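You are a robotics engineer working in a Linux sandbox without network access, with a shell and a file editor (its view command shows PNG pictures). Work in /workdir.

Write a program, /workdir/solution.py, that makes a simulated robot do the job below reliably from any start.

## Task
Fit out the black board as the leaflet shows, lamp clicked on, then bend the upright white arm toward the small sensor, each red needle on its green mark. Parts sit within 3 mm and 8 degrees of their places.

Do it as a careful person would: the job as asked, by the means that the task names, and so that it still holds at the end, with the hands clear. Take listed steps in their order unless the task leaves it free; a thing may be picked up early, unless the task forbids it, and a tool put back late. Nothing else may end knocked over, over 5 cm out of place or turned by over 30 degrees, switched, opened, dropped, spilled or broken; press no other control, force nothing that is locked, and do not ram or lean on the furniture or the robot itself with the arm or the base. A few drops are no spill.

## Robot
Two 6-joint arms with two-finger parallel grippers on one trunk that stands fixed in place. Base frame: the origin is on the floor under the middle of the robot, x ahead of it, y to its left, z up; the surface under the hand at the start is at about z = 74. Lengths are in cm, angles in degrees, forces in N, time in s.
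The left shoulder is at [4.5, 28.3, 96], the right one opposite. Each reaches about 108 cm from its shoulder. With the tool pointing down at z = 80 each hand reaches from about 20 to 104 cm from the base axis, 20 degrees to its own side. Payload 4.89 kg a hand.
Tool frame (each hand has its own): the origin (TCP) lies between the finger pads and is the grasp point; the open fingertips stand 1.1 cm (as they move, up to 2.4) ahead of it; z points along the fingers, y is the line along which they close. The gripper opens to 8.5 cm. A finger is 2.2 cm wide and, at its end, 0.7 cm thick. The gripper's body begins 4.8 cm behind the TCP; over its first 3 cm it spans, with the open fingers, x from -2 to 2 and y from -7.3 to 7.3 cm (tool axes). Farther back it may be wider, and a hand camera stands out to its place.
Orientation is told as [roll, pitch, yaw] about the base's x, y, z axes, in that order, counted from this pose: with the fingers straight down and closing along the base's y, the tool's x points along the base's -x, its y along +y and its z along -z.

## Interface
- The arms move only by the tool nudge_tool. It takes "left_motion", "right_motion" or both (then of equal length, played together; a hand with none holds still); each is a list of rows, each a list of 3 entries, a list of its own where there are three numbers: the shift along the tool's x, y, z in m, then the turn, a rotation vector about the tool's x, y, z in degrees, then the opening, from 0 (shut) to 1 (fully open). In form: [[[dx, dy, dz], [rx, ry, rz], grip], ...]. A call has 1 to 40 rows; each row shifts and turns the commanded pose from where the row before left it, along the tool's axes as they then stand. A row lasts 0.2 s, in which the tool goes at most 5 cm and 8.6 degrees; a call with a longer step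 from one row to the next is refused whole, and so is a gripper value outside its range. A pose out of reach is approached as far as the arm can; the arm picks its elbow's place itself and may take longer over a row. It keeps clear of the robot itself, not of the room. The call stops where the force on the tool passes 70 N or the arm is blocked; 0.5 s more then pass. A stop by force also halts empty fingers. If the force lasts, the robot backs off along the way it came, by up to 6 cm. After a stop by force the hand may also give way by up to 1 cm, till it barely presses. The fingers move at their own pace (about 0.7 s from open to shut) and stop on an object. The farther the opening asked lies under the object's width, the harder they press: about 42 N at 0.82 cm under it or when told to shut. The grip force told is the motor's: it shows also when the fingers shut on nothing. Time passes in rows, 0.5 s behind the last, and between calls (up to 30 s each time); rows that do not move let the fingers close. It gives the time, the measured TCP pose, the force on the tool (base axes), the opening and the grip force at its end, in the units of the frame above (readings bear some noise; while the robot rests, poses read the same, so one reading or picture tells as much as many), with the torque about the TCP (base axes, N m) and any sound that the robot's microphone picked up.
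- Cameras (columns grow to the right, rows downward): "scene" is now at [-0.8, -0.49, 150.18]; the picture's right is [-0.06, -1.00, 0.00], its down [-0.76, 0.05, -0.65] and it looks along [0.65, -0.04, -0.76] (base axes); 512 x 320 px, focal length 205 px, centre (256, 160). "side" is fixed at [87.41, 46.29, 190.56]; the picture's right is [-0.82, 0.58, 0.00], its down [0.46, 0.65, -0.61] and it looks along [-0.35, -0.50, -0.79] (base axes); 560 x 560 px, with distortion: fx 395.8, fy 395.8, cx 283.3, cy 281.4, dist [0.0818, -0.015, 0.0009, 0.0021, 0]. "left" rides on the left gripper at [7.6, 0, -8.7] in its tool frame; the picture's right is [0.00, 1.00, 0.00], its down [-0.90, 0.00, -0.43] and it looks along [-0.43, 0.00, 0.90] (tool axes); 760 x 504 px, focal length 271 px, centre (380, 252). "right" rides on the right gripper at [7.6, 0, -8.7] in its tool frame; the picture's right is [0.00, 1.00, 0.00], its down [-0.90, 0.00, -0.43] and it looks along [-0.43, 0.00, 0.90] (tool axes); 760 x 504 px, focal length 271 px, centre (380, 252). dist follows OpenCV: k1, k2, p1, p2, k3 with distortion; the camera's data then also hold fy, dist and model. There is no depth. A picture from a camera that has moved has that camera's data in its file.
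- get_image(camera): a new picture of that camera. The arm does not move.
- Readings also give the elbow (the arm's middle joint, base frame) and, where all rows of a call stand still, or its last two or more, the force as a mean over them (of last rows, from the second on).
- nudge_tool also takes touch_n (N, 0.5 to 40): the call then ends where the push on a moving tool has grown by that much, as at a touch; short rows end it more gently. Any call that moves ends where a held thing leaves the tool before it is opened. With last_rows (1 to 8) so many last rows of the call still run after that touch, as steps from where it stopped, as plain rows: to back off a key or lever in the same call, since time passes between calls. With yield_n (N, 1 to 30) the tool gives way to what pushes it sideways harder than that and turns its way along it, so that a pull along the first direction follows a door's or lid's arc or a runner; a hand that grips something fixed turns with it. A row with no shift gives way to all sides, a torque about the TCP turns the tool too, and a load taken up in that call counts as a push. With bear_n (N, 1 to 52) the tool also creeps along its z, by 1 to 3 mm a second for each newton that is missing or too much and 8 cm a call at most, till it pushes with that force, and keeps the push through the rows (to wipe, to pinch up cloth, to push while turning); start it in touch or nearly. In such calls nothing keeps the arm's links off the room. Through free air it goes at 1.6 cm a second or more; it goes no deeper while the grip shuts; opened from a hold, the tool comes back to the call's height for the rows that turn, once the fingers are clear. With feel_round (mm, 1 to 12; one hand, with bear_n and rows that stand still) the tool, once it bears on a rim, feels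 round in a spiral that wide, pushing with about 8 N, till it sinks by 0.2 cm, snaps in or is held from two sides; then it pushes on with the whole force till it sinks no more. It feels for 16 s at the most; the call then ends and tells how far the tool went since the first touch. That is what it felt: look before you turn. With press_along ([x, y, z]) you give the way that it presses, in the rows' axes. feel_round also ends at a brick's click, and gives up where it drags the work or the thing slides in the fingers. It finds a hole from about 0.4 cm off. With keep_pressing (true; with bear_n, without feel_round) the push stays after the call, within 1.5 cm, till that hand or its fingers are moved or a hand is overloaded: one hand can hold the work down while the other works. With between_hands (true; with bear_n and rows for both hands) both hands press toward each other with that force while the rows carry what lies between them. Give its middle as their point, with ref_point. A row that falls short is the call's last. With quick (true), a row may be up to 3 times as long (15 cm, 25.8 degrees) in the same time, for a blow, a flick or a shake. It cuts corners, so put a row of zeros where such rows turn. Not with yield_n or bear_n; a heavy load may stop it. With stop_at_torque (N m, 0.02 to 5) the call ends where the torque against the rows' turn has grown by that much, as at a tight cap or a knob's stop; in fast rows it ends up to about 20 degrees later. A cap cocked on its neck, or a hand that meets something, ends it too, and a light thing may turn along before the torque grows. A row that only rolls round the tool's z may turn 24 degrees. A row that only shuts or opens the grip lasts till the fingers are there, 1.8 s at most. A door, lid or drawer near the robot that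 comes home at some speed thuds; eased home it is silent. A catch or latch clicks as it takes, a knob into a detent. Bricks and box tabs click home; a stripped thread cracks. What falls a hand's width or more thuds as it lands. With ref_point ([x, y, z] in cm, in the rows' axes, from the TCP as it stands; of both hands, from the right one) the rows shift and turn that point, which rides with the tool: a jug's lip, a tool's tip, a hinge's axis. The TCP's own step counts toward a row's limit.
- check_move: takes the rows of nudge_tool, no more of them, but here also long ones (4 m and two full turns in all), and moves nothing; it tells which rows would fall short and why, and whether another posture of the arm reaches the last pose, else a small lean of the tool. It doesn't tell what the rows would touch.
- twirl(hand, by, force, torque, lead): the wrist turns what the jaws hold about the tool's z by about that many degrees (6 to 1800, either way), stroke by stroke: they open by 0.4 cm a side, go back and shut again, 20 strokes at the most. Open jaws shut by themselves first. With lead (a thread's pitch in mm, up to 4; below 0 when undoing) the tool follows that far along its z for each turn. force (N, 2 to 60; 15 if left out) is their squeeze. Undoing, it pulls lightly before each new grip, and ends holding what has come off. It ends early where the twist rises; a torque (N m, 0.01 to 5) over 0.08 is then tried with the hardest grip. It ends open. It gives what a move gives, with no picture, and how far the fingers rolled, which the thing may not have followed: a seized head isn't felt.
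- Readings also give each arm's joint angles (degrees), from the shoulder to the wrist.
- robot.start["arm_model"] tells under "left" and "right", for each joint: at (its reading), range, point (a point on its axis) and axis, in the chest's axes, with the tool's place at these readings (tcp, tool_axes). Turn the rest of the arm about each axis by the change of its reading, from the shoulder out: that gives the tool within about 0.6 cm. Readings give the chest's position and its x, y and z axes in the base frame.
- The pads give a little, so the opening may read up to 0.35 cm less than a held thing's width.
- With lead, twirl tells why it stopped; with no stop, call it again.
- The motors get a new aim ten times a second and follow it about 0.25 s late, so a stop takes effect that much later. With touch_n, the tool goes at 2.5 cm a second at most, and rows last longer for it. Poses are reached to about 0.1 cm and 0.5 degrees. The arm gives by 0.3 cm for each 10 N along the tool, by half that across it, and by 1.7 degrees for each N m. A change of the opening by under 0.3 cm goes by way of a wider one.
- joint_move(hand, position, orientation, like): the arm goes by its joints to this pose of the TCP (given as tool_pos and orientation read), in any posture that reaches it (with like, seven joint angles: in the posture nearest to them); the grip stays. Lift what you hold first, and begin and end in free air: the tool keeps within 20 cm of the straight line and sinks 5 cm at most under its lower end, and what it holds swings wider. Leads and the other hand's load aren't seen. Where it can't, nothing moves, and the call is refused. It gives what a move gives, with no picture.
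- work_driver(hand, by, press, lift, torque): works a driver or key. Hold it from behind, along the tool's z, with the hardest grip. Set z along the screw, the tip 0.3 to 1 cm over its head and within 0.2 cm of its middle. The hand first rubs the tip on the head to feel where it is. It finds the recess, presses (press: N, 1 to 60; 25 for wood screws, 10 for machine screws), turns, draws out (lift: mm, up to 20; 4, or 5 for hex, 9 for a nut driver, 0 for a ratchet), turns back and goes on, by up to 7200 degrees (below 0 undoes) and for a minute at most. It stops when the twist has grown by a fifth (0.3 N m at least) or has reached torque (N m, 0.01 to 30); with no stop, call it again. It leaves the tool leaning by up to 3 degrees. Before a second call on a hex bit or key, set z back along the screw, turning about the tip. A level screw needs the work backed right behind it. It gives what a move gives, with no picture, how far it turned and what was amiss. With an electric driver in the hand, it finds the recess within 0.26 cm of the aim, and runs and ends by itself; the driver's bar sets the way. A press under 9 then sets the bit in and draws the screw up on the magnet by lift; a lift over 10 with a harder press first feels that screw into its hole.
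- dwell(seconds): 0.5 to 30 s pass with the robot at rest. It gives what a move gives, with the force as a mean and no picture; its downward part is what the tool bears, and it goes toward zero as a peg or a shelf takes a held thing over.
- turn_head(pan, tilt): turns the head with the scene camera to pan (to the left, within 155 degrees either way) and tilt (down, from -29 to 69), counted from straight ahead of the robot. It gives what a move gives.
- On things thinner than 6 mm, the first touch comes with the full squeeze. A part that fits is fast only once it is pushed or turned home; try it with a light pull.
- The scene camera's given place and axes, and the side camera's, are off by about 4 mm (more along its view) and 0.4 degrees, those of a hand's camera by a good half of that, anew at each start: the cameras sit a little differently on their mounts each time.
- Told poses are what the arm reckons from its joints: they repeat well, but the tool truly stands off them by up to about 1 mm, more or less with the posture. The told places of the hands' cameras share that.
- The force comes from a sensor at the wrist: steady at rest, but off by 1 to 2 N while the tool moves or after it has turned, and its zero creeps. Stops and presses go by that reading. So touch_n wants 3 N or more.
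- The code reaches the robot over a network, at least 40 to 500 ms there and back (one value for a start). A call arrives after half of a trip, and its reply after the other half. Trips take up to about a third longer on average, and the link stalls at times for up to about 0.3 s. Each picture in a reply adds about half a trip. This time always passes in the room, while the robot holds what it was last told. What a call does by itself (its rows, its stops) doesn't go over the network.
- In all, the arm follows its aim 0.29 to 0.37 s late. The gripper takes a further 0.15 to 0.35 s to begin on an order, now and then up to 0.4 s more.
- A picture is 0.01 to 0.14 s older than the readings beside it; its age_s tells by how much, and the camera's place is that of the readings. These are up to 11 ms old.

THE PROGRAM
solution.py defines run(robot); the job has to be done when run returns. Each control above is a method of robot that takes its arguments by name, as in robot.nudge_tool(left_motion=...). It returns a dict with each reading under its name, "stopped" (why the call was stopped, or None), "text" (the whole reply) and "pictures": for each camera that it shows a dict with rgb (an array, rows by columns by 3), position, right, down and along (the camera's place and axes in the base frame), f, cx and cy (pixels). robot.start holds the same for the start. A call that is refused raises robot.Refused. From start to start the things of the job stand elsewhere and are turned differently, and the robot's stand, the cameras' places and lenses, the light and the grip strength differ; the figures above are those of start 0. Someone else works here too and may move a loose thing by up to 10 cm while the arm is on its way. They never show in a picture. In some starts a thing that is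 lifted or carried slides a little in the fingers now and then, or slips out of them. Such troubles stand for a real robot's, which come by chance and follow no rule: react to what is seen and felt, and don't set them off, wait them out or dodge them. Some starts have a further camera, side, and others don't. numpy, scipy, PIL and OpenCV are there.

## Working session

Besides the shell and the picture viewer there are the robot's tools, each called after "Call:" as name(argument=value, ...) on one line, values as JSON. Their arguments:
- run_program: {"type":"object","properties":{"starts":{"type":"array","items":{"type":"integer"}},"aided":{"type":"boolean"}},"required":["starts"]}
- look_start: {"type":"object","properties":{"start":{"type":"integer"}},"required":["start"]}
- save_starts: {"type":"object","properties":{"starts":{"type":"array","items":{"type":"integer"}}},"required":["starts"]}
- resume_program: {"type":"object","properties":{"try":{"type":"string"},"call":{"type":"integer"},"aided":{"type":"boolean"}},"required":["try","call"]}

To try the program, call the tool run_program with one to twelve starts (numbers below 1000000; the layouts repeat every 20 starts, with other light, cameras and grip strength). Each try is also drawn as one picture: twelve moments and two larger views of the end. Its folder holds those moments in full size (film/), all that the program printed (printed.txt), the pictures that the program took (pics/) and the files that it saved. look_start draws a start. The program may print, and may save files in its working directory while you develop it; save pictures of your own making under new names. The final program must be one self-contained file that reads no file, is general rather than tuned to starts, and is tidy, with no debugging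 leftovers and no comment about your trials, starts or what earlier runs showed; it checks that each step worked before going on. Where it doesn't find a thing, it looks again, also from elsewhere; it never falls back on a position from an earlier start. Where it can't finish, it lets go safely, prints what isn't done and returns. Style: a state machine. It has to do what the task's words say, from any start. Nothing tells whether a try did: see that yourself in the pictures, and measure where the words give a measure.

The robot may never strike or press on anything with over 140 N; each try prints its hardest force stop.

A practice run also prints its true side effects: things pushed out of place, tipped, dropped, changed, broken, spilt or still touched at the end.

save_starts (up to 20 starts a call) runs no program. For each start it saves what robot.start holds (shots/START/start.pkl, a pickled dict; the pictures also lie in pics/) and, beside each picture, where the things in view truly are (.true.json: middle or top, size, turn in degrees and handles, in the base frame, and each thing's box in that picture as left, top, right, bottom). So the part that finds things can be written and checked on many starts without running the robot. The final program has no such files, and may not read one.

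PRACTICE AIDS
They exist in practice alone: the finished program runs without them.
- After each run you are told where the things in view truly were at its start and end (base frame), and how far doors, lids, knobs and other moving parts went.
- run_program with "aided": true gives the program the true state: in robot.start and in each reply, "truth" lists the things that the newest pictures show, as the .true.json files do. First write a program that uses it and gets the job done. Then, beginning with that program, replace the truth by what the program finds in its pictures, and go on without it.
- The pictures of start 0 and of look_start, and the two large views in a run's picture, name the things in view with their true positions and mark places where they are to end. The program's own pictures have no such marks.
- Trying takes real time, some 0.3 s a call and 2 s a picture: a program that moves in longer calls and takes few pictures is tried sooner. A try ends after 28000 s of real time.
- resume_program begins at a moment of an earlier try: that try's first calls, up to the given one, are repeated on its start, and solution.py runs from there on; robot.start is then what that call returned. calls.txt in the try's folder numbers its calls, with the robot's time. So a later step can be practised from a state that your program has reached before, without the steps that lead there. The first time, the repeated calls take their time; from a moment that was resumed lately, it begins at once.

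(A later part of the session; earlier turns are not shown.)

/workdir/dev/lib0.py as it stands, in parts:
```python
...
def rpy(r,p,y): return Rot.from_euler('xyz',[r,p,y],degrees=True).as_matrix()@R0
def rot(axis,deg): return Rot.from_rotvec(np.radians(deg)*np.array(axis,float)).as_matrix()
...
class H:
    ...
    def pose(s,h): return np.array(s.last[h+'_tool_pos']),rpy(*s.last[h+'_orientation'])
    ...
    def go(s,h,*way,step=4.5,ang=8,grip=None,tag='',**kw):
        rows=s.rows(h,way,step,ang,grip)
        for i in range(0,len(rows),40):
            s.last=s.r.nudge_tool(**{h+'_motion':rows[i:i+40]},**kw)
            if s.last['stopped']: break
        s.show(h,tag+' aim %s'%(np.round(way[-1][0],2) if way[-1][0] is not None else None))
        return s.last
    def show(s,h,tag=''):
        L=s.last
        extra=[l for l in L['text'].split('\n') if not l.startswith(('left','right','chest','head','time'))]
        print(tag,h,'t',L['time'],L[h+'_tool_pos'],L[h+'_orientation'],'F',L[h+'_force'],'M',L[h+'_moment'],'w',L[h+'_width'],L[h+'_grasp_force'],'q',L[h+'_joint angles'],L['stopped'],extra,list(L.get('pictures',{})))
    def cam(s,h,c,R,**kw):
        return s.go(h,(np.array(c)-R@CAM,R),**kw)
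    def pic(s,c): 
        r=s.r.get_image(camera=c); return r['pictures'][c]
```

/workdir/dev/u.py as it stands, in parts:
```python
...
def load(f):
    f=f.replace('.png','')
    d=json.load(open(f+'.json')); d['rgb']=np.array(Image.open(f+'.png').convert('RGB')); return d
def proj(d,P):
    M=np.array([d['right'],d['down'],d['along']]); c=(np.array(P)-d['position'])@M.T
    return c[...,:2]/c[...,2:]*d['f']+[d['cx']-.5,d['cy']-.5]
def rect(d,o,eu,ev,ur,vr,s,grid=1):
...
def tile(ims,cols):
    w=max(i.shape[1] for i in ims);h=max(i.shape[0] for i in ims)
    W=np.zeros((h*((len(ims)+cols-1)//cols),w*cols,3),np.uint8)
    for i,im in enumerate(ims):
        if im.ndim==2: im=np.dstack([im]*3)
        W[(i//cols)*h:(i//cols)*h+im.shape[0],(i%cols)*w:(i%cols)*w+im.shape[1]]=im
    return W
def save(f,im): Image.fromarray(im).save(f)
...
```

Call:
run_program(starts=[0,1,13], aided=true)

```text
start 0: the program ran to its end; ended at 48 s after 29 calls; force stops 0; side effects: none; picture: runs/004_start0/film.png
truly, at the start (base frame, cm): battery pack middle [56.4, -38.9, 75.5], turned 43.0 degrees; sensor nest middle [73.0, 13.1, 75.2], turned 112.0 degrees; small target sensor middle [68.9, 25.9, 75.1], turned 94.0 degrees; warning lamp middle [75.8, -30.5, 76.1], turned 166.0 degrees; teaching arm elbow middle [64.0, -13.8, 100.2], turned to -0.0 degrees (shut -15.0, open 90.0); teaching arm wrist middle [64.0, -13.8, 108.7], turned to -0.0 degrees (shut -15.0, open 90.0); teaching arm shoulder middle [63.9, -13.8, 89.5], turned to 0.0 degrees (shut -15.0, open 60.0); teaching arm turret middle [63.8, -13.8, 82.2], turned to 0.0 degrees (shut -30.0, open 60.0); leaflet middle [90.5, 16.0, 87.3], turned -83.0 degrees
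truly, at the end (base frame, cm): battery pack middle [56.4, -38.9, 75.5], turned 43.0 degrees; sensor nest middle [73.0, 13.1, 75.2], turned 112.0 degrees; small target sensor middle [68.9, 25.9, 75.1], turned 94.0 degrees; warning lamp middle [75.8, -30.5, 76.1], turned 166.0 degrees; teaching arm elbow middle [64.0, -13.8, 100.2], turned to -0.0 degrees (shut -15.0, open 90.0); teaching arm wrist middle [64.0, -13.8, 108.7], turned to -0.0 degrees (shut -15.0, open 90.0); teaching arm shoulder middle [63.9, -13.8, 89.5], turned to 0.0 degrees (shut -15.0, open 60.0); teaching arm turret middle [63.8, -13.8, 82.2], turned to 0.0 degrees (shut -30.0, open 60.0); large setting master middle [43.1, 60.2, 75.8], turned -90.0 degrees
truly, parts that move: teaching arm elbow turns from -15 (shut) to 90 (open) degrees: -0 at the start, -0 to -0 on the way, -0 at the end; teaching arm wrist turns from -15 (shut) to 90 (open) degrees: -0 at the start, -0 to -0 on the way, -0 at the end; teaching arm shoulder turns from -15 (shut) to 60 (open) degrees: 0 at the start, 0 to 0 on the way, 0 at the end; teaching arm turret turns from -30 (shut) to 60 (open) degrees: 0 at the start, 0 to 0 on the way, 0 at the end
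1 0.0 q [20.5, 25.4, 0.0, 99.2, 124.6, 90.0, 20.5] None [] []
 aim None left t 5.7 [53.98, 7.2, 83.03] [-0.1, 0.0, -0.1] F [0.4, 0.1, 0.7] M [0.0, 0.05, 0.0] w 8.51 0.1 q [22.8, 26.7, 0.0, 106.4, 133.1, 89.9, 22.8] None [] []
 aim None left t 7.7 [66.05, 9.32, 83.02] [0.3, 0.1, 0.3] F [0.0, -0.5, 0.2] M [0.07, 0.0, -0.02] w 8.51 0.0 q [17.3, 36.5, 0.0, 89.2, 125.6, 90.2, 17.6] None [] []
 aim None left t 11.2 [58.04, 7.17, 84.98] [-0.1, -0.1, 79.9] F [3.6, -0.2, 1.2] M [0.14, 0.52, -0.08] w 8.51 0.0 q [21.5, 28.5, 0.0, 99.6, 128.2, 90.2, 101.4] None [] []
 aim None left t 16.6 [57.93, 4.2, 85.03] [-0.1, -0.3, -79.8] F [-3.1, 1.2, -0.2] M [-0.29, -0.46, 0.05] w 8.51 0.0 q [23.9, 30.2, 0.0, 96.7, 127.0, 89.7, -55.9] None [] []
 aim None left t 19.4 [54.05, 7.23, 85.04] [0.2, 0.1, -129.7] F [-3.9, 0.5, -0.5] M [-0.23, -0.6, 0.08] w 8.51 0.2 q [22.9, 24.8, 0.0, 105.5, 130.5, 90.0, -106.9] None [] []
 aim None left t 24.3 [54.95, 7.15, 84.94] [0.4, -24.6, -0.7] F [0.3, 0.4, 0.7] M [-0.04, 0.04, -0.05] w 8.51 0.0 q [27.0, 24.8, 0.0, 118.5, 165.5, 101.0, 24.2] None [] []
 aim [ 49.   31.2 100. ] left t 26.7 [48.86, 31.27, 99.96] [-0.3, -0.7, 0.3] F [0.6, 0.0, 0.5] M [0.01, 0.07, -0.01] w 8.51 0.0 q [-3.8, -6.5, 0.0, 117.7, 111.9, 89.6, -3.5] None [] []
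 aim [ 48.  -28.8 100. ] right t 28.8 [47.92, -28.8, 100.03] [-0.3, -0.2, -0.1] F [0.3, -0.7, -0.4] M [0.1, 0.04, 0.01] w 8.51 0.1 q [-0.1, -6.5, 0.0, 117.5, 111.2, 90.3, 0.0] None [] []
 aim None right t 31.2 [51.88, -8.75, 90.08] [0.2, 0.1, -0.1] F [0.3, -1.1, 0.2] M [0.14, 0.04, 0.0] w 8.51 0.0 q [22.1, 17.5, 0.0, 107.2, 124.6, 89.8, 22.2] None [] []
 aim None right t 33.0 [54.03, -9.78, 82.97] [0.2, 0.0, 0.4] F [0.0, 0.0, 0.1] M [0.0, 0.0, 0.0] w 8.51 0.0 q [20.4, 25.2, 0.0, 109.0, 134.2, 89.8, 19.9] None [] []
 aim None right t 36.5 [52.06, -7.78, 85.01] [0.1, -0.1, 79.7] F [1.4, -0.9, -0.6] M [0.14, 0.2, -0.06] w 8.51 0.0 q [23.0, 22.7, 0.0, 108.8, 131.5, 89.9, -56.7] None [] []
 aim None right t 41.9 [51.95, -10.83, 85.04] [0.1, -0.1, -79.8] F [-1.3, -0.4, 0.5] M [0.02, -0.19, 0.03] w 8.51 0.0 q [20.2, 20.7, 0.0, 112.0, 132.7, 90.1, 100.0] None [] []
 aim None right t 45.5 [52.06, -8.82, 84.95] [-0.3, -25.1, 0.3] F [-0.5, -0.4, 0.1] M [0.06, -0.11, 0.04] w 8.51 0.2 q [27.0, 21.7, 0.0, 124.1, 168.4, 101.2, 24.5] None [] []
 aim [ 48.  -38.8 100. ] right t 48.2 [47.94, -38.75, 99.92] [0.3, 0.1, 0.1] F [-0.3, -1.2, -0.6] M [0.17, -0.03, 0.0] w 8.51 0.0 q [-14.3, -9.2, 0.0, 119.8, 110.5, 89.7, -14.4] None [] []

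start 1: the program ran to its end; ended at 49 s after 29 calls; force stops 0; side effects: none; picture: runs/004_start1/film.png
truly, at the start (base frame, cm): battery pack middle [50.3, -3.0, 75.5], turned 94.0 degrees; sensor nest middle [59.0, 28.3, 75.2], turned -71.0 degrees; small target sensor middle [55.4, 15.3, 75.1], turned 144.0 degrees; warning lamp middle [49.4, -19.1, 76.1], turned -74.0 degrees; teaching arm wrist middle [69.0, -18.8, 108.7], turned to -0.0 degrees (shut -15.0, open 90.0); teaching arm elbow middle [69.0, -18.8, 100.2], turned to -0.0 degrees (shut -15.0, open 90.0); teaching arm shoulder middle [68.9, -18.8, 89.5], turned to 0.0 degrees (shut -15.0, open 60.0); teaching arm turret middle [68.8, -18.8, 82.2], turned to 0.0 degrees (shut -30.0, open 60.0); leaflet middle [94.3, 8.4, 87.3], turned -72.0 degrees; large setting master middle [48.1, 55.2, 75.8], turned -90.0 degrees
truly, at the end (base frame, cm): battery pack middle [50.3, -3.0, 75.5], turned 94.0 degrees; sensor nest middle [59.0, 28.3, 75.2], turned -71.0 degrees; small target sensor middle [55.4, 15.3, 75.1], turned 144.0 degrees; warning lamp middle [49.4, -19.1, 76.1], turned -74.0 degrees; teaching arm elbow middle [69.0, -18.8, 100.2], turned to -0.0 degrees (shut -15.0, open 90.0); teaching arm wrist middle [69.0, -18.8, 108.7], turned to -0.0 degrees (shut -15.0, open 90.0); teaching arm shoulder middle [68.9, -18.8, 89.5], turned to 0.0 degrees (shut -15.0, open 60.0); teaching arm turret middle [68.8, -18.8, 82.2], turned to 0.0 degrees (shut -30.0, open 60.0); large setting master middle [48.1, 55.2, 75.8], turned -90.0 degrees
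truly, parts that move: teaching arm wrist turns from -15 (shut) to 90 (open) degrees: -0 at the start, -0 to -0 on the way, -0 at the end; teaching arm elbow turns from -15 (shut) to 90 (open) degrees: -0 at the start, -0 to -0 on the way, -0 at the end; teaching arm shoulder turns from -15 (shut) to 60 (open) degrees: 0 at the start, 0 to 0 on the way, 0 at the end; teaching arm turret turns from -30 (shut) to 60 (open) degrees: 0 at the start, 0 to 0 on the way, 0 at the end
 [23.0, 33.5, 0.0, 85.9, 119.5, 90.0, 23.0] None [] []
 aim None left t 6.0 [59.04, 2.22, 83.04] [0.0, 0.0, 0.0] F [0.7, 0.4, 0.2] M [-0.07, 0.11, -0.01] w 8.51 0.1 q [25.2, 34.2, 0.0, 93.5, 127.7, 90.0, 25.2] None [] []
 aim None left t 8.1 [70.98, 4.27, 82.99] [0.0, 0.0, 0.0] F [0.2, 0.3, -0.3] M [-0.05, 0.03, -0.02] w 8.51 0.0 q [19.9, 44.4, 0.0, 74.9, 119.3, 90.0, 19.8] None [] []
 aim None left t 11.8 [63.04, 2.15, 84.93] [-0.1, -0.1, 79.9] F [3.6, 0.7, 1.3] M [-0.08, 0.58, 0.02] w 8.51 0.1 q [23.9, 36.4, 0.0, 86.2, 122.6, 90.1, 103.7] None [] []
 aim None left t 17.3 [62.95, -0.84, 84.95] [-0.2, -0.1, -79.8] F [-2.2, -0.6, -1.1] M [0.06, -0.33, -0.04] w 8.51 0.2 q [26.0, 38.4, 0.0, 82.5, 120.8, 89.8, -53.8] None [] []
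 aim None left t 20.1 [59.06, 2.22, 85.07] [0.0, 0.0, -129.9] F [-3.8, -1.7, -1.9] M [0.23, -0.6, -0.07] w 8.51 0.1 q [25.2, 32.6, 0.0, 92.5, 125.1, 90.0, -104.7] None [] []
 aim None left t 25.0 [59.96, 2.27, 85.04] [0.0, -25.0, -0.1] F [0.8, -0.4, 0.8] M [0.04, 0.15, 0.0] w 8.51 0.1 q [29.1, 31.3, 0.0, 106.8, 160.3, 101.8, 26.7] None [] []
 aim [ 54.   26.2 100. ] left t 27.5 [54.05, 26.15, 99.94] [-0.1, -0.5, -0.3] F [0.0, 0.0, 0.8] M [0.0, 0.01, -0.01] w 8.51 0.1 q [2.8, 2.8, 0.0, 108.8, 112.1, 89.9, 2.5] None [] []
 aim [ 53.  -33.8 100. ] right t 28.8 [53.01, -33.84, 99.98] [-0.1, 0.1, 0.1] F [0.3, 0.2, 0.7] M [-0.04, 0.04, 0.02] w 8.51 0.1 q [-6.4, -0.9, 0.0, 112.3, 111.3, 90.1, -6.5] None [] []
 aim None right t 31.2 [57.07, -13.75, 90.02] [0.0, -0.1, 0.1] F [0.5, 0.2, 0.4] M [-0.04, 0.06, 0.01] w 8.51 0.1 q [15.7, 19.5, 0.0, 104.3, 124.0, 90.0, 15.6] None [] []
 aim None right t 33.1 [58.96, -14.82, 82.99] [0.0, -0.1, 0.1] F [0.0, 0.3, 0.5] M [-0.06, -0.01, 0.0] w 8.51 0.1 q [14.2, 26.9, 0.0, 106.0, 133.1, 90.0, 14.1] None [] []
 aim None right t 36.5 [57.03, -12.76, 85.07] [0.1, -0.3, 79.9] F [-1.4, -1.4, -4.8] M [0.22, -0.26, 0.08] w 8.51 0.0 q [16.5, 24.2, 0.0, 106.4, 130.7, 89.7, -63.4] None [] []
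 aim None right t 42.1 [57.02, -15.83, 85.02] [-0.2, -0.1, -80.1] F [1.4, 1.3, 5.1] M [-0.24, 0.25, -0.08] w 8.51 0.2 q [13.7, 22.8, 0.0, 108.7, 131.2, 90.1, 93.8] None [] []
 aim None right t 45.8 [57.02, -13.86, 84.96] [-0.1, -25.2, 0.1] F [-0.9, -0.1, 2.1] M [0.0, 0.01, -0.04] w 8.51 0.1 q [19.0, 22.7, 0.0, 122.9, 169.6, 98.0, 17.2] None [] []
 aim [ 53.  -43.8 100. ] right t 48.4 [52.92, -43.77, 100.0] [0.5, -0.1, 0.1] F [0.3, 0.3, 0.4] M [-0.08, 0.04, 0.0] w 8.51 0.0 q [-19.0, -2.1, 0.0, 113.4, 111.2, 89.5, -19.1] None [] []

start 13: the program ran to its end; ended at 55 s after 29 calls; force stops 0; side effects: none; picture: runs/004_start13/film.png
truly, at the start (base frame, cm): battery pack middle [81.4, -1.2, 75.5], turned -5.0 degrees; sensor nest middle [45.7, 26.8, 75.2], turned -164.0 degrees; small target sensor middle [69.3, 43.9, 75.1], turned 29.0 degrees; warning lamp middle [48.6, -6.6, 76.1], turned -21.0 degrees; teaching arm wrist middle [69.0, 1.2, 108.7], turned to -0.0 degrees (shut -15.0, open 90.0); teaching arm elbow middle [69.0, 1.2, 100.2], turned to -0.0 degrees (shut -15.0, open 90.0); teaching arm shoulder middle [68.9, 1.2, 89.5], turned to 0.0 degrees (shut -15.0, open 60.0); teaching arm turret middle [68.9, 1.2, 82.2], turned to 0.0 degrees (shut -30.0, open 60.0); large setting master middle [48.1, 75.2, 75.8], turned -90.0 degrees
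truly, at the end (base frame, cm): battery pack middle [81.4, -1.2, 75.5], turned -5.0 degrees; sensor nest middle [45.7, 26.8, 75.2], turned -164.0 degrees; small target sensor middle [69.3, 43.9, 75.1], turned 29.0 degrees; warning lamp middle [48.6, -6.6, 76.1], turned -21.0 degrees; teaching arm elbow middle [69.0, 1.2, 100.2], turned to -0.0 degrees (shut -15.0, open 90.0); teaching arm wrist middle [69.0, 1.2, 108.7], turned to -0.0 degrees (shut -15.0, open 90.0); teaching arm shoulder middle [68.9, 1.2, 89.5], turned to 0.0 degrees (shut -15.0, open 60.0); teaching arm turret middle [68.9, 1.2, 82.2], turned to 0.0 degrees (shut -30.0, open 60.0); large setting master middle [48.1, 75.2, 75.8], turned -90.0 degrees
truly, parts that move: teaching arm wrist turns from -15 (shut) to 90 (open) degrees: -0 at the start, -0 to -0 on the way, -0 at the end; teaching arm elbow turns from -15 (shut) to 90 (open) degrees: -0 at the start, -0 to -0 on the way, -0 at the end; teaching arm shoulder turns from -15 (shut) to 60 (open) degrees: 0 at the start, 0 to 0 on the way, 0 at the end; teaching arm turret turns from -30 (shut) to 60 (open) degrees: 0 at the start, 0 to 0 on the way, 0 at the end
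9, 0.02] w 8.53 0.1 q [5.3, 23.1, 0.0, 102.7, 126.0, 90.0, 5.2] None [] []
 aim None left t 6.9 [58.95, 22.17, 83.05] [0.0, -0.1, -0.1] F [0.1, 0.4, 0.6] M [-0.04, 0.02, 0.01] w 8.53 0.1 q [6.8, 23.8, 0.0, 111.1, 135.0, 90.0, 6.7] None [] []
 aim None left t 9.4 [71.06, 24.27, 82.92] [0.0, 0.1, 0.4] F [-0.2, 0.0, 0.3] M [-0.01, -0.03, 0.0] w 8.53 0.1 q [3.8, 35.5, 0.0, 91.2, 126.6, 90.0, 4.2] None [] []
 aim None left t 13.2 [62.97, 22.19, 85.08] [-0.2, 0.0, 79.7] F [-1.7, -1.8, 0.6] M [0.33, -0.22, -0.03] w 8.53 0.1 q [6.3, 25.9, 0.0, 103.8, 129.8, 90.0, 86.0] None [] []
 aim None left t 19.1 [63.07, 19.17, 85.09] [-0.1, 0.0, -79.8] F [1.7, 2.5, -0.4] M [-0.42, 0.24, 0.03] w 8.53 0.0 q [9.2, 27.2, 0.0, 101.5, 128.5, 89.9, -70.7] None [] []
 aim None left t 22.4 [58.99, 22.25, 85.01] [0.1, -0.1, -130.0] F [3.0, 3.0, -0.2] M [-0.5, 0.41, 0.04] w 8.53 0.1 q [6.7, 21.8, 0.0, 110.2, 132.1, 89.9, -123.4] None [] []
 aim None left t 27.6 [59.96, 22.18, 85.04] [0.3, -25.0, 0.1] F [0.1, -0.6, 0.8] M [0.1, 0.05, 0.04] w 8.53 0.1 q [8.4, 21.5, 0.0, 125.2, 171.4, 93.9, 7.7] None [] []
 aim [ 54.   46.2 100. ] left t 30.5 [54.04, 46.27, 99.95] [-0.4, -0.2, -0.2] F [0.1, -0.1, 0.5] M [0.01, 0.0, 0.02] w 8.53 0.0 q [-21.4, -0.3, 0.0, 111.7, 111.5, 89.6, -21.6] None [] []
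 aim [ 53.  -13.8 100. ] right t 32.1 [53.02, -13.83, 100.0] [-0.1, 0.1, 0.0] F [0.2, -0.4, 0.1] M [0.05, 0.03, 0.01] w 8.53 0.1 q [16.8, 8.8, 0.0, 101.8, 110.5, 90.1, 16.9] None [] []
 aim None right t 34.6 [57.02, 6.21, 90.01] [0.0, 0.0, 0.0] F [-0.4, -0.4, 0.2] M [0.05, -0.07, 0.0] w 8.53 0.1 q [32.4, 33.8, 0.0, 82.1, 115.9, 90.0, 32.4] None [] []
 aim None right t 36.9 [58.95, 5.24, 83.03] [0.0, 0.0, 0.0] F [-0.2, -0.2, 0.4] M [0.02, -0.04, 0.02] w 8.53 0.1 q [30.8, 39.4, 0.0, 84.1, 123.5, 90.0, 30.9] None [] []
 aim None right t 41.0 [57.07, 7.17, 84.99] [0.1, -0.1, 80.0] F [-0.2, -3.0, 0.6] M [0.41, 0.01, 0.09] w 8.53 0.1 q [33.0, 37.9, 0.0, 83.4, 121.3, 89.9, -47.1] None [] []
 aim None right t 47.1 [56.97, 4.21, 84.95] [0.0, -0.2, -80.1] F [0.3, 2.7, -0.6] M [-0.35, -0.01, -0.08] w 8.53 0.1 q [31.0, 35.5, 0.0, 87.7, 123.1, 90.2, 111.1] None [] []
 aim None right t 51.2 [57.0, 6.24, 85.09] [0.2, -25.1, -0.2] F [0.1, -1.0, 0.4] M [0.13, 0.02, 0.08] w 8.53 0.1 q [37.5, 34.8, 0.0, 99.6, 154.8, 104.9, 35.0] None [] []
 aim [ 53.  -23.8 100. ] right t 54.2 [52.99, -23.76, 99.91] [0.3, -0.3, -0.1] F [-0.2, 0.3, 0.0] M [-0.04, -0.01, 0.0] w 8.53 0.0 q [5.6, 2.6, 0.0, 108.9, 111.9, 89.7, 5.7] None [] []
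```

```bash
cd /workdir/dev; cat > cal0.py <<'E'
from u import *
from scipy.optimize import least_squares
from scipy.spatial.transform import Rotation as Rot
S=20
G=np.array([[(i-4)*2.5,(j-6.5)*2.5,0] for i in range(9) for j in range(14)])
def holes(d,c,yaw,reach):
    Rz=Rot.from_euler('z',yaw).as_matrix()
    g=cv2.cvtColor(d['rgb'],cv2.COLOR_RGB2GRAY).astype(np.float32)
    a=np.arange(-12,13)/S; r=np.hypot(*np.meshgrid(a,a))
    t=cv2.GaussianBlur((-1.*(r<.25)+1.*((r>=.25)&(r<.31))).astype(np.float32),(0,0),1.2)
    n=12+int(reach*S); a=np.arange(-n,n+1)/S; U,V=np.meshgrid(a,a); off=np.dstack([U,V,0*U])
    out=[]
    for k,q in enumerate(G):
        p=c+Rz@q
        m=proj(d,p+off).astype(np.float32)
        if m.min()<0 or m[...,0].max()>759 or m[...,1].max()>503 or (p-d['position'])@d['along']<3: continue
        im=cv2.remap(g,m[...,0],m[...,1],cv2.INTER_CUBIC)
        sc=cv2.matchTemplate(im,t,cv2.TM_CCOEFF_NORMED)
        i,j=np.unravel_index(sc.argmax(),sc.shape)
        if sc[i,j]<.65 or min(i,j)==0 or max(i,j)==len(sc)-1: continue
        f=lambda a,b,c:.5*(a-c)/(a-2*b+c)
        e=np.array([j+f(*sc[i,j-1:j+2])-n+12,i+f(*sc[i-1:i+2,j])-n+12,0])/S
        out.append((k,*proj(d,p+e),sc[i,j]))
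    return np.array(out)
def fix(d,x):
    M=np.array([d['right'],d['down'],d['along']]); e=dict(d)
    e['position']=np.array(d['position'])+M.T@x[:3]
    M=Rot.from_rotvec(x[3:6]).as_matrix().T@M
    e['right'],e['down'],e['along']=M; e['f']=d['f']*(1+x[6]); return e
def calib(ds,c,usef=0,uses=0,verbose=True):
    x=np.r_[np.zeros(7),c,0,0]
    for it in range(2):
        hs=[holes(fix(d,x),x[7:10],x[10],.8 if it==0 else .3) for d in ds]
        def res(x):
            return [proj(fix(d,x),x[7:10]+G[h[:,0].astype(int)]@Rot.from_euler('z',x[10]).as_matrix().T*(1+x[11]))-h[:,1:3] for d,h in zip(ds,hs)]
        x=least_squares(lambda x:np.r_[np.concatenate(res(x)).ravel(),x[6]*(1 if usef else 1e5),x[11]*(1 if uses else 1e5)],x,loss='soft_l1',f_scale=.5,x_scale='jac').x
    if verbose:
        print('cam',x[:3].round(3),np.degrees(x[3:6]).round(2),'f',x[6].round(4),'board',(x[7:10]-c).round(3),np.degrees(x[10]).round(2),'s',x[11].round(4))
        print('   ',[(len(r),float(np.median(np.hypot(*r.T)).round(2))) for r in res(x)])
    return x,hs
if __name__=='__main__':
  for s,o in ((0,[64,-13.75]),(1,[69,-18.75]),(13,[69,1.25])):
    for hand in('left','right'):
        ds=[load(f) for f in sorted(glob.glob(f'../runs/004_start{s}/pics/*_{hand}.png'))[1:]]
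        c=np.array([o[0]-5.25,o[1]+10.5,75.2])
        print(s,hand); calib(ds,c); x,hs=calib(ds,c,1,1)
        obj=[G[h[:,0].astype(int)].astype(np.float32) for h in hs]; img=[h[:,1:3].astype(np.float32) for h in hs]
        r=cv2.calibrateCamera(obj,img,(760,504),np.array([[270.7,0,379.5],[0,270.7,251.5],[0,0,1]]),None,flags=cv2.CALIB_USE_INTRINSIC_GUESS|cv2.CALIB_FIX_K3|cv2.CALIB_FIX_K2|cv2.CALIB_ZERO_TANGENT_DIST)
        print('    cv',round(r[0],2),r[1].round(1).ravel()[[0,4,2,5]],r[2].ravel()[0].round(4))
E
python3 cal0.py
```

```text
0 left
cam [-0.091  0.054  0.128] [ 0.09  0.15 -0.45] f 0.0 board [-0.193 -0.009  0.427] 0.01 s 0.0
    [(86, 0.11), (72, 0.16), (51, 0.17), (63, 0.08), (79, 0.11), (69, 0.09), (79, 0.15)]
cam [-0.088  0.056  0.1  ] [ 0.09  0.14 -0.44] f 0.0005 board [-0.194 -0.02   0.428] 0.0 s 0.001
    [(86, 0.1), (72, 0.14), (51, 0.07), (63, 0.09), (79, 0.11), (69, 0.1), (79, 0.14)]
    cv 0.09 [273.7 272.  379.5 256.4] 0.0001
0 right
cam [-0.027 -0.093 -0.138] [-0.11 -0.13  0.13] f 0.0 board [-0.128 -0.083  0.402] -0.2 s -0.0
    [(83, 0.24), (76, 0.15), (79, 0.18), (57, 0.19), (85, 0.22)]
cam [-0.026 -0.1   -0.11 ] [-0.14 -0.13  0.14] f 0.0023 board [-0.16  -0.113  0.426] -0.21 s -0.005
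    [(83, 0.17), (76, 0.16), (79, 0.18), (57, 0.16), (85, 0.23)]
    cv 0.12 [273.9 271.9 379.5 257.3] -0.0
1 left
cam [0.082 0.001 0.053] [-0.17  0.06  0.04] f 0.0 board [-0.237  0.074  0.362] -0.06 s 0.0
    [(86, 0.1), (71, 0.22), (52, 0.15), (62, 0.36), (80, 0.16), (67, 0.29), (80, 0.17)]
cam [0.083 0.003 0.046] [-0.17  0.06  0.04] f -0.0 board [-0.237  0.07   0.363] -0.07 s 0.0004
    [(86, 0.11), (71, 0.24), (52, 0.12), (62, 0.34), (80, 0.17), (67, 0.29), (80, 0.17)]
    cv 0.09 [274.  272.2 379.4 256.8] 0.0002
1 right
cam [-0.327  0.148 -0.341] [-0.32  0.15  0.03] f -0.0 board [-0.256 -0.046  0.322] -0.04 s -0.0
    [(81, 0.23), (74, 0.13), (77, 0.24), (56, 0.23), (80, 0.17)]
cam [-0.325  0.146 -0.32 ] [-0.33  0.15  0.03] f 0.0007 board [-0.27  -0.061  0.334] -0.05 s -0.0024
    [(82, 0.2), (74, 0.16), (77, 0.25), (56, 0.23), (80, 0.16)]
    cv 0.15 [279.4 273.8 379.6 266.9] 0.0004
13 left
cam [-0.075  0.16  -0.235] [ 0.13 -0.   -0.03] f -0.0 board [-0.181  0.004  0.406] -0.07 s -0.0
    [(85, 0.12), (70, 0.22), (42, 0.25), (54, 0.31), (70, 0.24), (61, 0.21), (72, 0.17)]
cam [-0.079  0.159 -0.211] [ 0.13  0.01 -0.04] f -0.0007 board [-0.179  0.011  0.405] -0.06 s -0.0006
    [(85, 0.12), (71, 0.27), (38, 0.2), (54, 0.31), (70, 0.23), (61, 0.2), (71, 0.18)]
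    cv 0.11 [274.5 272.1 379.5 258.1] 0.0002
13 right
cam [-0.089  0.076 -0.232] [-0.08  0.24 -0.23] f 0.0 board [-0.25  -0.051  0.317] 0.23 s 0.0
    [(83, 0.11), (76, 0.14), (78, 0.15), (57, 0.13), (87, 0.17)]
cam [-0.09   0.074 -0.256] [-0.08  0.24 -0.22] f 0.0 board [-0.238 -0.04   0.305] 0.23 s 0.0019
    [(83, 0.1), (76, 0.16), (78, 0.15), (57, 0.14), (87, 0.16)]
    cv 0.11 [270.  270.5 379.5 250.1] 0.0
```

```bash
cd /workdir/dev; cat > meas.py <<'E'
from cal0 import *
def pnp(d,c):
    x=np.zeros(7)
    for it in range(2):
        h=holes(fix(d,x),c,0,.8 if it==0 else .3)
        x[:6]=least_squares(lambda y:(proj(fix(d,np.r_[y,0]),c+G[h[:,0].astype(int)])-h[:,1:3]).ravel(),x[:6],loss='soft_l1',f_scale=.3,x_scale='jac').x
    e=fix(d,x); e['position']=e['position']-c; return e
c=np.array([58.5,-3.25,75.6])
L=[pnp(load(f),c) for f in sorted(glob.glob(f'../runs/004_start0/pics/*_left.png'))[1:]]
R=[pnp(load(f),c) for f in sorted(glob.glob(f'../runs/004_start0/pics/*_right.png'))[1:]]
if __name__=='__main__':
  br=lambda im:np.clip(255*(im/255.)**.6,0,255).astype(np.uint8)
  ims=[br(rect(L[i],[0,0,z],Y,X,(7.5,13.5),(-8.5,-4.5),65,1)) for z in (0,1.0) for i in (1,3,4,6)]
  ims+=[br(rect(L[i],[0,0,z],Y,X,(10.5,16.5),(5.5,9.5),65,1)) for z in (1,1.8) for i in (2,3,4,5)]
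  ims+=[br(rect(R[i],[0,0,z],Y,X,(-11.5,-3.5),(-9,-3.7),48,1)) for z in (0,1.2) for i in (1,2,3,4)]
  save('/tmp/m.png',tile(ims,4))
E
python3 meas.py
```

```text
(no output)
```

View /tmp/m.png

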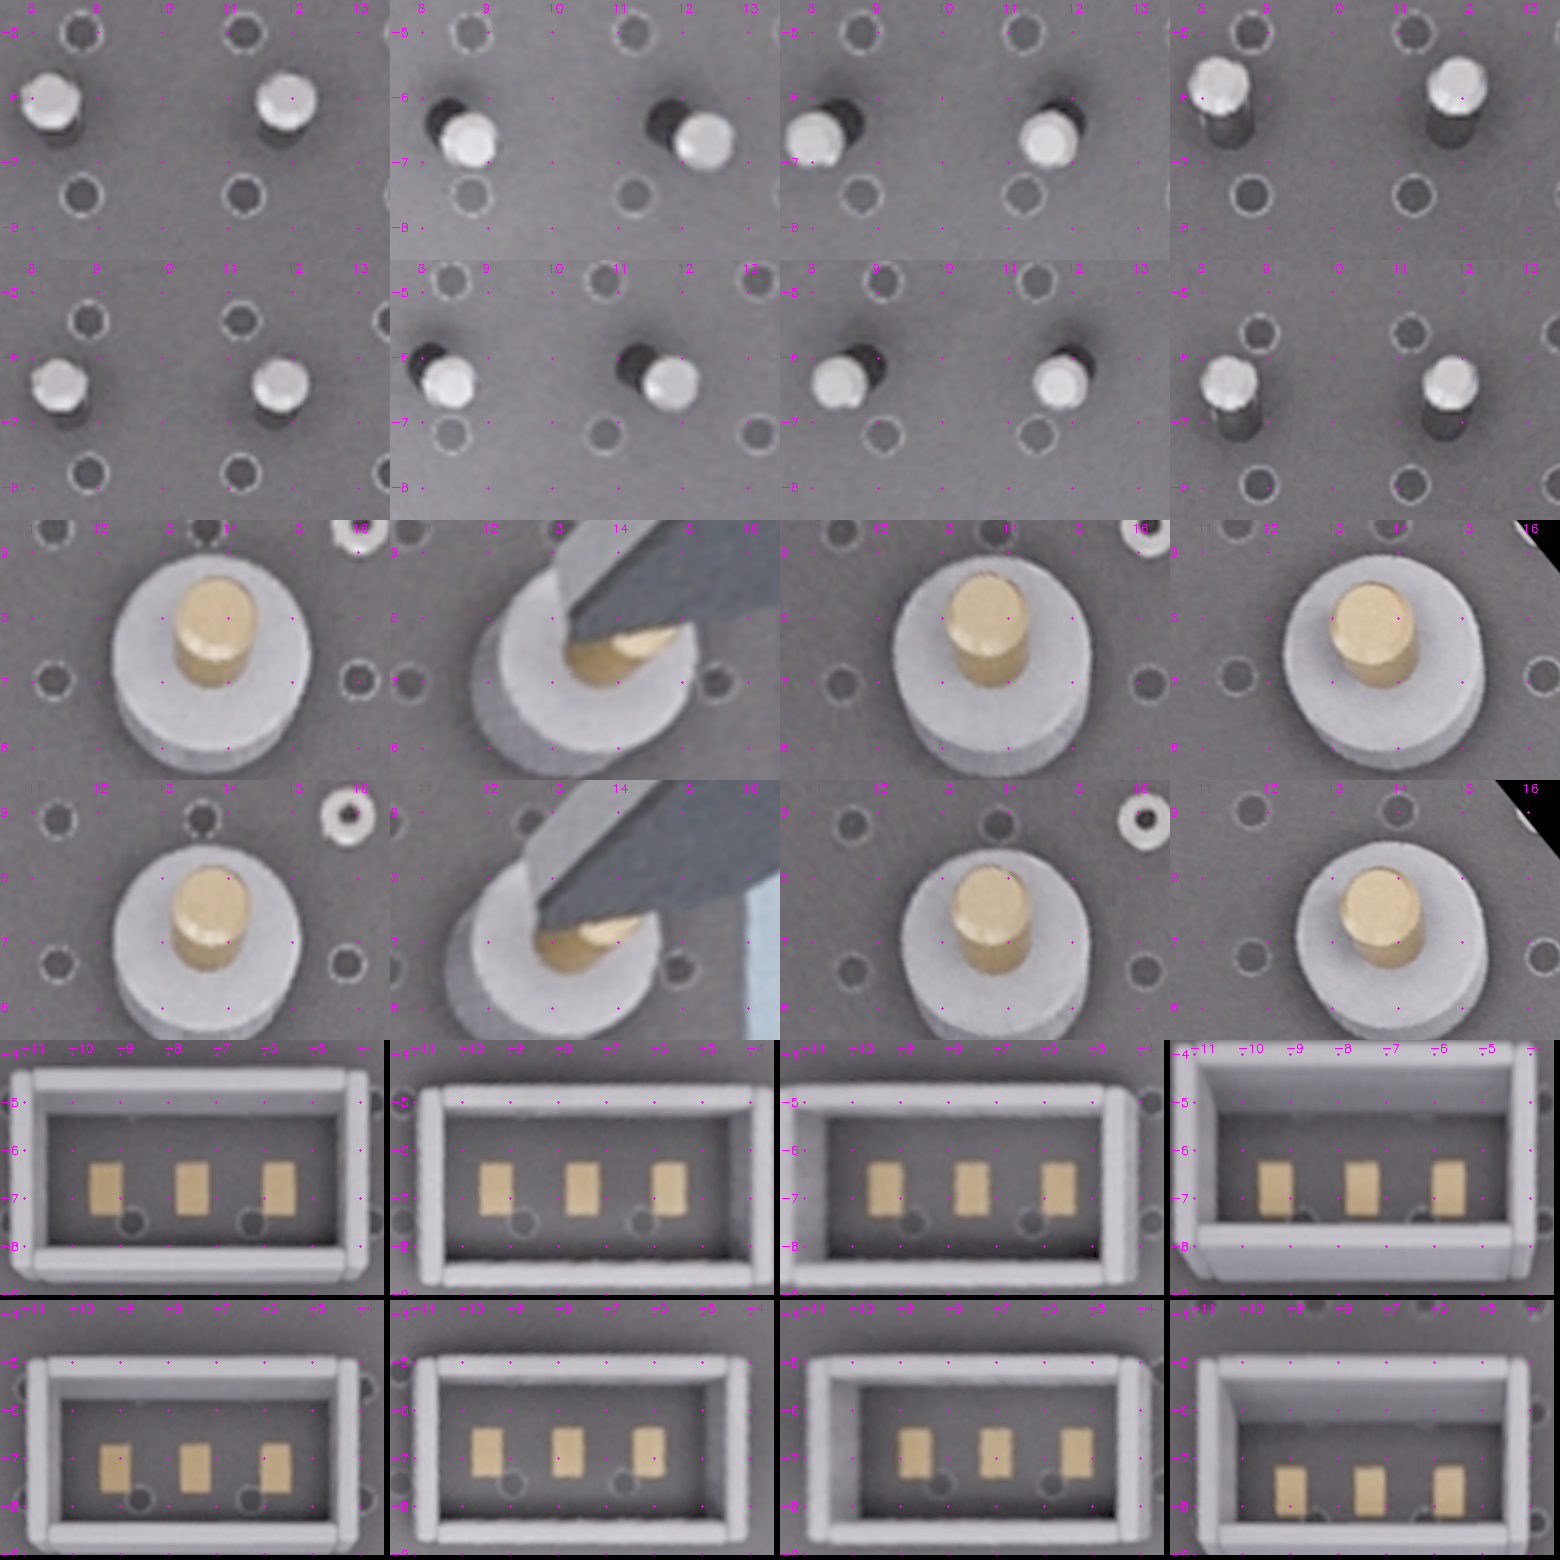

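```bash
cd /workdir; python3 - <<'E'
s=open('dev/lib0.py').read()
s=s.replace("print(tag,h,'t',L['time'],","print(tag,h[0],").replace(",'q',L[h+'_joint angles'],L['stopped'],extra,list(L.get('pictures',{})))",",L['stopped'] or '',extra or '',file=LOG,flush=True)").replace("CAM=np","LOG=open('log.txt','w')\nCAM=np")
open('dev/lib0.py','w').write(s)
E
cat dev/lib0.py > solution.py; cat >> solution.py <<'E'
Z=np.array([0,0,1.])
def run(robot):
    h=H(robot)
    T={t['name']:t for t in robot.start['truth']}
    B=np.array([58.5,-3.25,75.6])
    def tr(c='scene'):
        r=robot.get_image(camera=c)
        print('   TRUTH',[(t['name'][-7:],t.get('now') if 'now' in t else (t['centre'],t['yaw'],t['tilt'])) for t in r['truth'] if t['name'][-4:] not in('flet','ster')],file=LOG)
    def fine(hand,p,R):
        h.go(hand,(p,R),(None,None)); h.go(hand,(p,R),(None,None))
    def pick(hand,xy,z,yaw,w):
        R=rpy(0,0,yaw); p=np.array([*xy[:2],z])
        h.go(hand,(p+6*Z,R),grip=(w+2.5)/8.5); fine(hand,p,R); h.go(hand,(None,None),grip=0,tag='shut')
        h.go(hand,(p+7*Z,R)); h.pic(hand)
    def put(hand,p,yaw,w,force=15):
        R=rpy(0,0,yaw)
        h.go(hand,(p+5.5*Z,R)); fine(hand,p+2.2*Z,R); h.pic(hand)
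        h.go(hand,(p-.5*Z,R),step=.2,touch_n=4,tag='touch')
        if h.pose(hand)[0][2]>p[2]+.3:
            h.go(hand,(None,None),(None,None),bear_n=force,feel_round=4,tag='feel')
        else:
            h.go(hand,*[(None,None)]*6,bear_n=force,tag='bear')
        h.pic(hand)
        h.go(hand,(None,None),grip=(w+1.5)/8.5,tag='open'); h.go(hand,(p+7*Z,R)); tr(hand)
    h.go('right',([50,-30,80],rpy(0,0,0)),grip=3/8.5); h.go('right',([50,-30,75],None),step=.2,touch_n=3,tag='TIP3')
    h.go('right',([50,-30,84],None))
    pick('right',T['battery pack']['centre'],78,43,3); put('right',B+[-6.8,-7.5,4],90,3)
    h.go('right',([50,-32,88],rpy(0,0,0)))
    pick('left',T['sensor nest']['centre'],77,112,3.8); put('left',B+[-6.4,10.1,3],90,3.8)
    pick('left',T['small target sensor']['centre'],77.7,94,2.4); put('left',B+[-6.4,10.1,3.7+1.4],90,2.4)
    h.go('left',([55,35,90],rpy(0,0,0)))
    pick('right',T['warning lamp']['centre'],77.2,0,3)
    h.go('right',([48,-30,84],None)); put('right',B+[-5,1.25,3.2],0,3,5)
    h.go('right',([45,-32,92],rpy(0,0,0)))
    pick('left',B+[-5,1.25,0],75.6+3.2,0,3); put('left',B+[7.5,13.75,1+3.2],0,3,30)
    h.go('left',([55,45,95],rpy(0,0,0)))
    def frame(q,k):
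        R=rot([0,0,1],q[0])@rot([-1,0,0],q[1]); p=np.array([64,-13.75,84.5])
        if k>=2: p=p+R@Z*11.5; R=R@rot([-1,0,0],q[2])
        if k>=3: p=p+R@Z*10; R=R@rot([-1,0,0],q[3])
        return p,R
    def hold(q,k,back=0):
        p,R=frame(q,k); g,Q={1:([0,0,5.6],rpy(0,-55,0)),2:([0,0,5.2],rot([1,0,0],75)@rpy(0,0,90)),3:([0,0,4.9],rot([1,0,0],110)@rpy(0,0,-90))}[k]
        return p+R@(g-Q[:,2]*(.5+back)),R@Q
    q=np.zeros(4)
    def turn(j,to):
        for part in range(3):
            way=[]
            for i in range(5):
                q[j]+=to/15; way.append(hold(q,max(j,1)))
            h.go('right',*way,tag='turn%d'%j)
    h.go('right',hold(q,1,9),grip=.8); fine('right',*hold(q,1)); h.go('right',(None,None),grip=0,tag='shut'); h.pic('right')
    turn(0,30); tr(); turn(1,45); tr(); h.pic('right')
    h.go('right',(None,None),grip=.8); h.go('right',hold(q,1,12)); tr()
    h.go('right',hold(q,2,12)); fine('right',*hold(q,2)); h.go('right',(None,None),grip=0,tag='shut'); h.pic('right')
    turn(2,60)
    h.go('right',(None,None),grip=.8); h.go('right',hold(q,2,12)); tr()
    h.go('right',(None,rpy(0,0,30)),hold(q,3,12)); fine('right',*hold(q,3)); h.go('right',(None,None),grip=0,tag='shut'); h.pic('right')
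    turn(3,45)
    h.go('right',(None,None),grip=.8); h.go('right',hold(q,3,10)); tr()
    h.go('right',([40,5,100],rpy(0,0,0)))
    h.cam('right',np.array([64,-13.75,96])+rot([0,0,1],30)@[-20,9,0],rpy(0,-40,30)); h.pic('right')
E
```

```text
(no output)
```

Call:
run_program(starts=[0], aided=true)

```text
start 0: the program ran to its end; ended at 210 s after 130 calls; force stops 0; side effects: none; picture: runs/005_start0/film.png
truly, at the start (base frame, cm): battery pack middle [56.4, -38.9, 75.5], turned 43.0 degrees; sensor nest middle [73.0, 13.1, 75.2], turned 112.0 degrees; small target sensor middle [68.9, 25.9, 75.1], turned 94.0 degrees; warning lamp middle [75.8, -30.5, 76.1], turned 166.0 degrees; teaching arm elbow middle [64.0, -13.8, 100.2], turned to -0.0 degrees (shut -15.0, open 90.0); teaching arm wrist middle [64.0, -13.8, 108.7], turned to -0.0 degrees (shut -15.0, open 90.0); teaching arm shoulder middle [63.9, -13.8, 89.5], turned to 0.0 degrees (shut -15.0, open 60.0); teaching arm turret middle [63.8, -13.8, 82.2], turned to 0.0 degrees (shut -30.0, open 60.0); leaflet middle [90.5, 16.0, 87.3], turned -83.0 degrees
truly, at the end (base frame, cm): battery pack middle [51.7, -10.7, 77.0], turned 90.0 degrees; sensor nest middle [52.1, 6.8, 76.7], turned 90.0 degrees; small target sensor middle [52.0, 6.9, 78.4], turned 90.0 degrees; warning lamp middle [66.0, 10.5, 78.6], turned 167.0 degrees; teaching arm elbow middle [57.9, -3.2, 91.5], turned to 60.8 degrees (shut -15.0, open 90.0); teaching arm shoulder middle [62.2, -10.7, 88.1], turned to 44.9 degrees (shut -15.0, open 60.0); teaching arm wrist middle [54.4, 2.8, 87.6], turned to 44.8 degrees (shut -15.0, open 90.0); teaching arm turret middle [63.9, -13.8, 82.2],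 turned to 30.0 degrees (shut -30.0, open 60.0); large setting master middle [43.1, 60.2, 75.8], turned -90.0 degrees; blue tray middle [68.3, 68.7, 75.4], turned -90.0 degrees
truly, parts that move: teaching arm elbow turns from -15 (shut) to 90 (open) degrees: -0 at the start, -0 to 60.8 on the way, 60.8 at the end; teaching arm wrist turns from -15 (shut) to 90 (open) degrees: -0 at the start, -0 to 44.8 on the way, 44.8 at the end; teaching arm shoulder turns from -15 (shut) to 60 (open) degrees: 0 at the start, 0 to 45.7 on the way, 44.9 at the end; teaching arm turret turns from -30 (shut) to 60 (open) degrees: 0 at the start, 0 to 30.2 on the way, 30 at the end
```

```bash
cd /workdir/runs/005_start0; grep -v '^ aim' log.txt | grep -v TRUTH | grep -v ^open | sed 's/aim None //' | cut -c1-330
```

```text
TIP3 aim [ 50 -30  75] r [50.01, -29.94, 76.41] [0.0, 0.0, -0.1] F [0.7, 0.3, 0.0] M [-0.05, 0.07, -0.01] w 2.96 0.1 stopped in row 21 (right hand): the force on the tool changed by as much as was asked; the commanded pose now lies on the row's line, as far along as the tool got ["stopped in row 21 (right hand): the force on the
shut r [56.44, -38.91, 77.99] [-0.4, -0.1, 43.4] F [0.8, 0.0, -0.4] M [0.03, 0.15, -0.04] w 3.0 41.3  
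touch aim [ 51.7  -10.75  79.1 ] r [51.7, -10.76, 80.68] [-0.1, -0.2, 90.5] F [0.7, 0.0, 0.7] M [0.02, 0.08, -0.01] w 3.0 40.8 stopped in row 8 (right hand): the force on the tool changed by as much as was asked; the commanded pose now lies on the row's line, as far along as the tool got ["stopped in row 8 (right hand): the forc
feel r [51.75, -10.76, 79.5] [0.0, 0.0, 89.8] F [0.4, -0.8, 2.2] M [0.12, 0.03, -0.02] w 3.0 41.4 stopped in row 2 (right hand): it sank and bears again, or is held from two sides; the commanded pose is now the measured one ['the right tool went since the first touch: [0.08, -0.02, -1.19]', 'stopped in row 2 (right hand): it san
shut l [72.93, 13.01, 77.74] [0.2, 0.1, 112.1] F [-2.9, 0.4, 25.4] M [0.03, 1.04, -0.08] w 3.8 41.8  
touch aim [52.1   6.85 78.1 ] l [52.14, 6.81, 79.22] [0.2, 0.1, 90.0] F [0.4, -0.6, 0.2] M [0.09, 0.02, 0.0] w 3.8 41.4 stopped in row 11 (left hand): the force on the tool changed by as much as was asked; the commanded pose now lies on the row's line, as far along as the tool got ["stopped in row 11 (left hand): the force on th
feel l [52.08, 6.75, 79.26] [-0.1, -0.2, 90.1] F [-0.1, 0.3, 0.6] M [-0.01, 0.03, 0.0] w 3.8 41.7 stopped in row 2 (left hand): it sank and bears again, or is held from two sides; the commanded pose is now the measured one ['the left tool went since the first touch: [-0.06, -0.06, 0.02]', 'stopped in row 2 (left hand): it sank a
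shut l [68.94, 25.97, 77.7] [0.2, 0.3, 94.1] F [0.2, 0.3, 0.2] M [-0.06, 0.0, -0.01] w 2.39 41.5  
touch aim [52.1   6.85 80.2 ] l [52.06, 6.83, 81.01] [0.1, 0.2, 90.2] F [-0.6, -0.1, 1.0] M [-0.01, -0.12, -0.01] w 2.39 41.7 stopped in row 12 (left hand): the force on the tool changed by as much as was asked; the commanded pose now lies on the row's line, as far along as the tool got ["stopped in row 12 (left hand): the force
feel l [51.95, 6.89, 81.03] [-1.7, 0.3, 89.8] F [-0.2, -0.3, 1.5] M [0.0, -0.04, -0.03] w 2.39 41.9 stopped in row 2 (left hand): it sank and bears again, or is held from two sides; the commanded pose is now the measured one ['the left tool went since the first touch: [-0.13, 0.06, 0.03]', 'stopped in row 2 (left hand): it sank 
shut r [75.79, -30.49, 77.21] [0.2, 0.1, 0.1] F [-0.2, 0.2, 0.6] M [-0.06, -0.06, 0.06] w 2.96 41.9  
touch aim [53.5 -2.  78.3] r [53.51, -2.0, 78.69] [-0.2, -0.2, 0.0] F [0.0, -0.4, 0.9] M [0.07, -0.02, -0.01] w 2.96 41.5 stopped in row 14 (right hand): the force on the tool changed by as much as was asked; the commanded pose now lies on the row's line, as far along as the tool got ["stopped in row 14 (right hand): the force o
bear r [53.52, -1.99, 78.68] [-0.1, -0.2, 0.0] F [0.1, -1.3, 5.2] M [0.13, 0.12, 0.0] w 2.96 42.1  
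shut l [53.52, -2.0, 78.74] [-0.4, -0.2, 0.2] F [-3.6, 0.0, -0.5] M [-0.13, -0.56, 0.06] w 2.96 41.8  
touch aim [66.  10.5 79.3] l [66.04, 10.47, 80.56] [-0.2, -0.1, 0.3] F [1.0, -2.7, -0.9] M [-0.14, 0.04, -0.01] w 2.96 41.9 stopped in row 10 (left hand): the force on the tool changed by as much as was asked; the commanded pose now lies on the row's line, as far along as the tool got ["stopped in row 10 (left hand): the force o
feel l [66.09, 10.39, 79.76] [0.0, 0.1, 0.3] F [0.5, 0.3, 2.4] M [-0.01, 0.03, 0.02] w 2.96 42.1 stopped in row 2 (left hand): it sank and bears again, or is held from two sides; the commanded pose is now the measured one ['the left tool went since the first touch: [0.0, -0.05, -0.08]', 'heard: snap', 'stopped in row 2 (left han
shut r [63.57, -13.8, 90.35] [0.0, -55.3, 0.0] F [0.0, -1.0, 0.8] M [0.07, 0.14, -0.06] w 3.31 41.6  
turn0 aim [ 63.6  -13.82  90.39] r [63.57, -13.82, 90.35] [-0.8, -54.9, 10.4] F [0.9, -3.6, 0.2] M [-0.28, 0.03, -0.07] w 3.31 41.9  
turn0 aim [ 63.62 -13.89  90.39] r [63.59, -13.93, 90.37] [-0.7, -54.9, 20.3] F [-3.5, -5.3, 1.0] M [-0.23, -0.19, -0.2] w 3.31 41.8  
turn0 aim [ 63.65 -13.95  90.39] r [63.62, -14.01, 90.36] [-0.5, -54.8, 30.6] F [-4.3, -6.0, -0.7] M [-0.42, -0.45, -0.11] w 3.31 41.7  
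turn1 aim [ 62.88 -12.64  90.19] r [62.91, -12.81, 90.18] [-23.8, -52.5, 49.4] F [-1.0, -13.5, 0.4] M [0.01, -0.07, -0.08] w 3.31 42.2  
turn1 aim [ 62.17 -11.41  89.6 ] r [62.2, -11.5, 89.57] [-45.2, -45.2, 65.2] F [-1.3, -13.1, 0.1] M [0.03, -0.12, -0.09] w 3.31 42.0  
turn1 aim [ 61.56 -10.35  88.66] r [61.58, -10.47, 88.67] [-60.1, -35.3, 75.0] F [0.7, -18.2, 0.0] M [-0.08, -0.04, -0.19] w 3.31 41.9  
shut r [58.24, -3.74, 96.75] [0.0, -30.2, 120.2] F [1.9, -1.2, 1.7] M [-0.07, 0.56, 0.16] w 2.36 42.0  
turn2 aim [57.62 -2.7  95.32] r [57.62, -2.65, 95.34] [0.0, -10.0, 119.9] F [1.3, 0.1, 0.9] M [-0.03, 0.78, 0.06] w 2.36 42.3  
turn2 aim [57.3  -2.15 93.58] r [57.27, -2.12, 93.68] [0.1, 9.7, 119.9] F [-2.1, 3.4, -0.4] M [0.2, 0.41, -0.2] w 2.36 42.1  
turn2 aim [57.3  -2.14 91.72] r [57.26, -2.13, 91.79] [-0.1, 30.2, 119.9] F [-2.9, 2.0, 0.3] M [-0.03, 0.21, -0.34] w 2.36 41.0  
shut r [52.76, 5.72, 89.29] [-0.1, 5.0, -60.2] F [-0.4, 0.2, 0.1] M [0.05, -0.22, 0.08] w 2.36 41.9  
turn3 aim [52.94  5.41 88.09] r [52.94, 5.46, 88.12] [-0.1, -9.8, -60.2] F [-1.9, 0.1, 0.0] M [0.1, -0.29, 0.06] w 2.36 41.7  
turn3 aim [53.27  4.84 87.03] r [53.26, 4.83, 87.06] [0.0, -25.1, -60.1] F [-4.1, 1.7, 0.3] M [-0.2, 0.09, -0.3] w 2.36 41.9  
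turn3 aim [53.72  4.06 86.18] r [53.77, 4.04, 86.16] [0.1, -40.0, -60.3] F [-3.9, 0.0, 0.8] M [-0.02, -0.13, -0.16] w 2.36 42.0  
```

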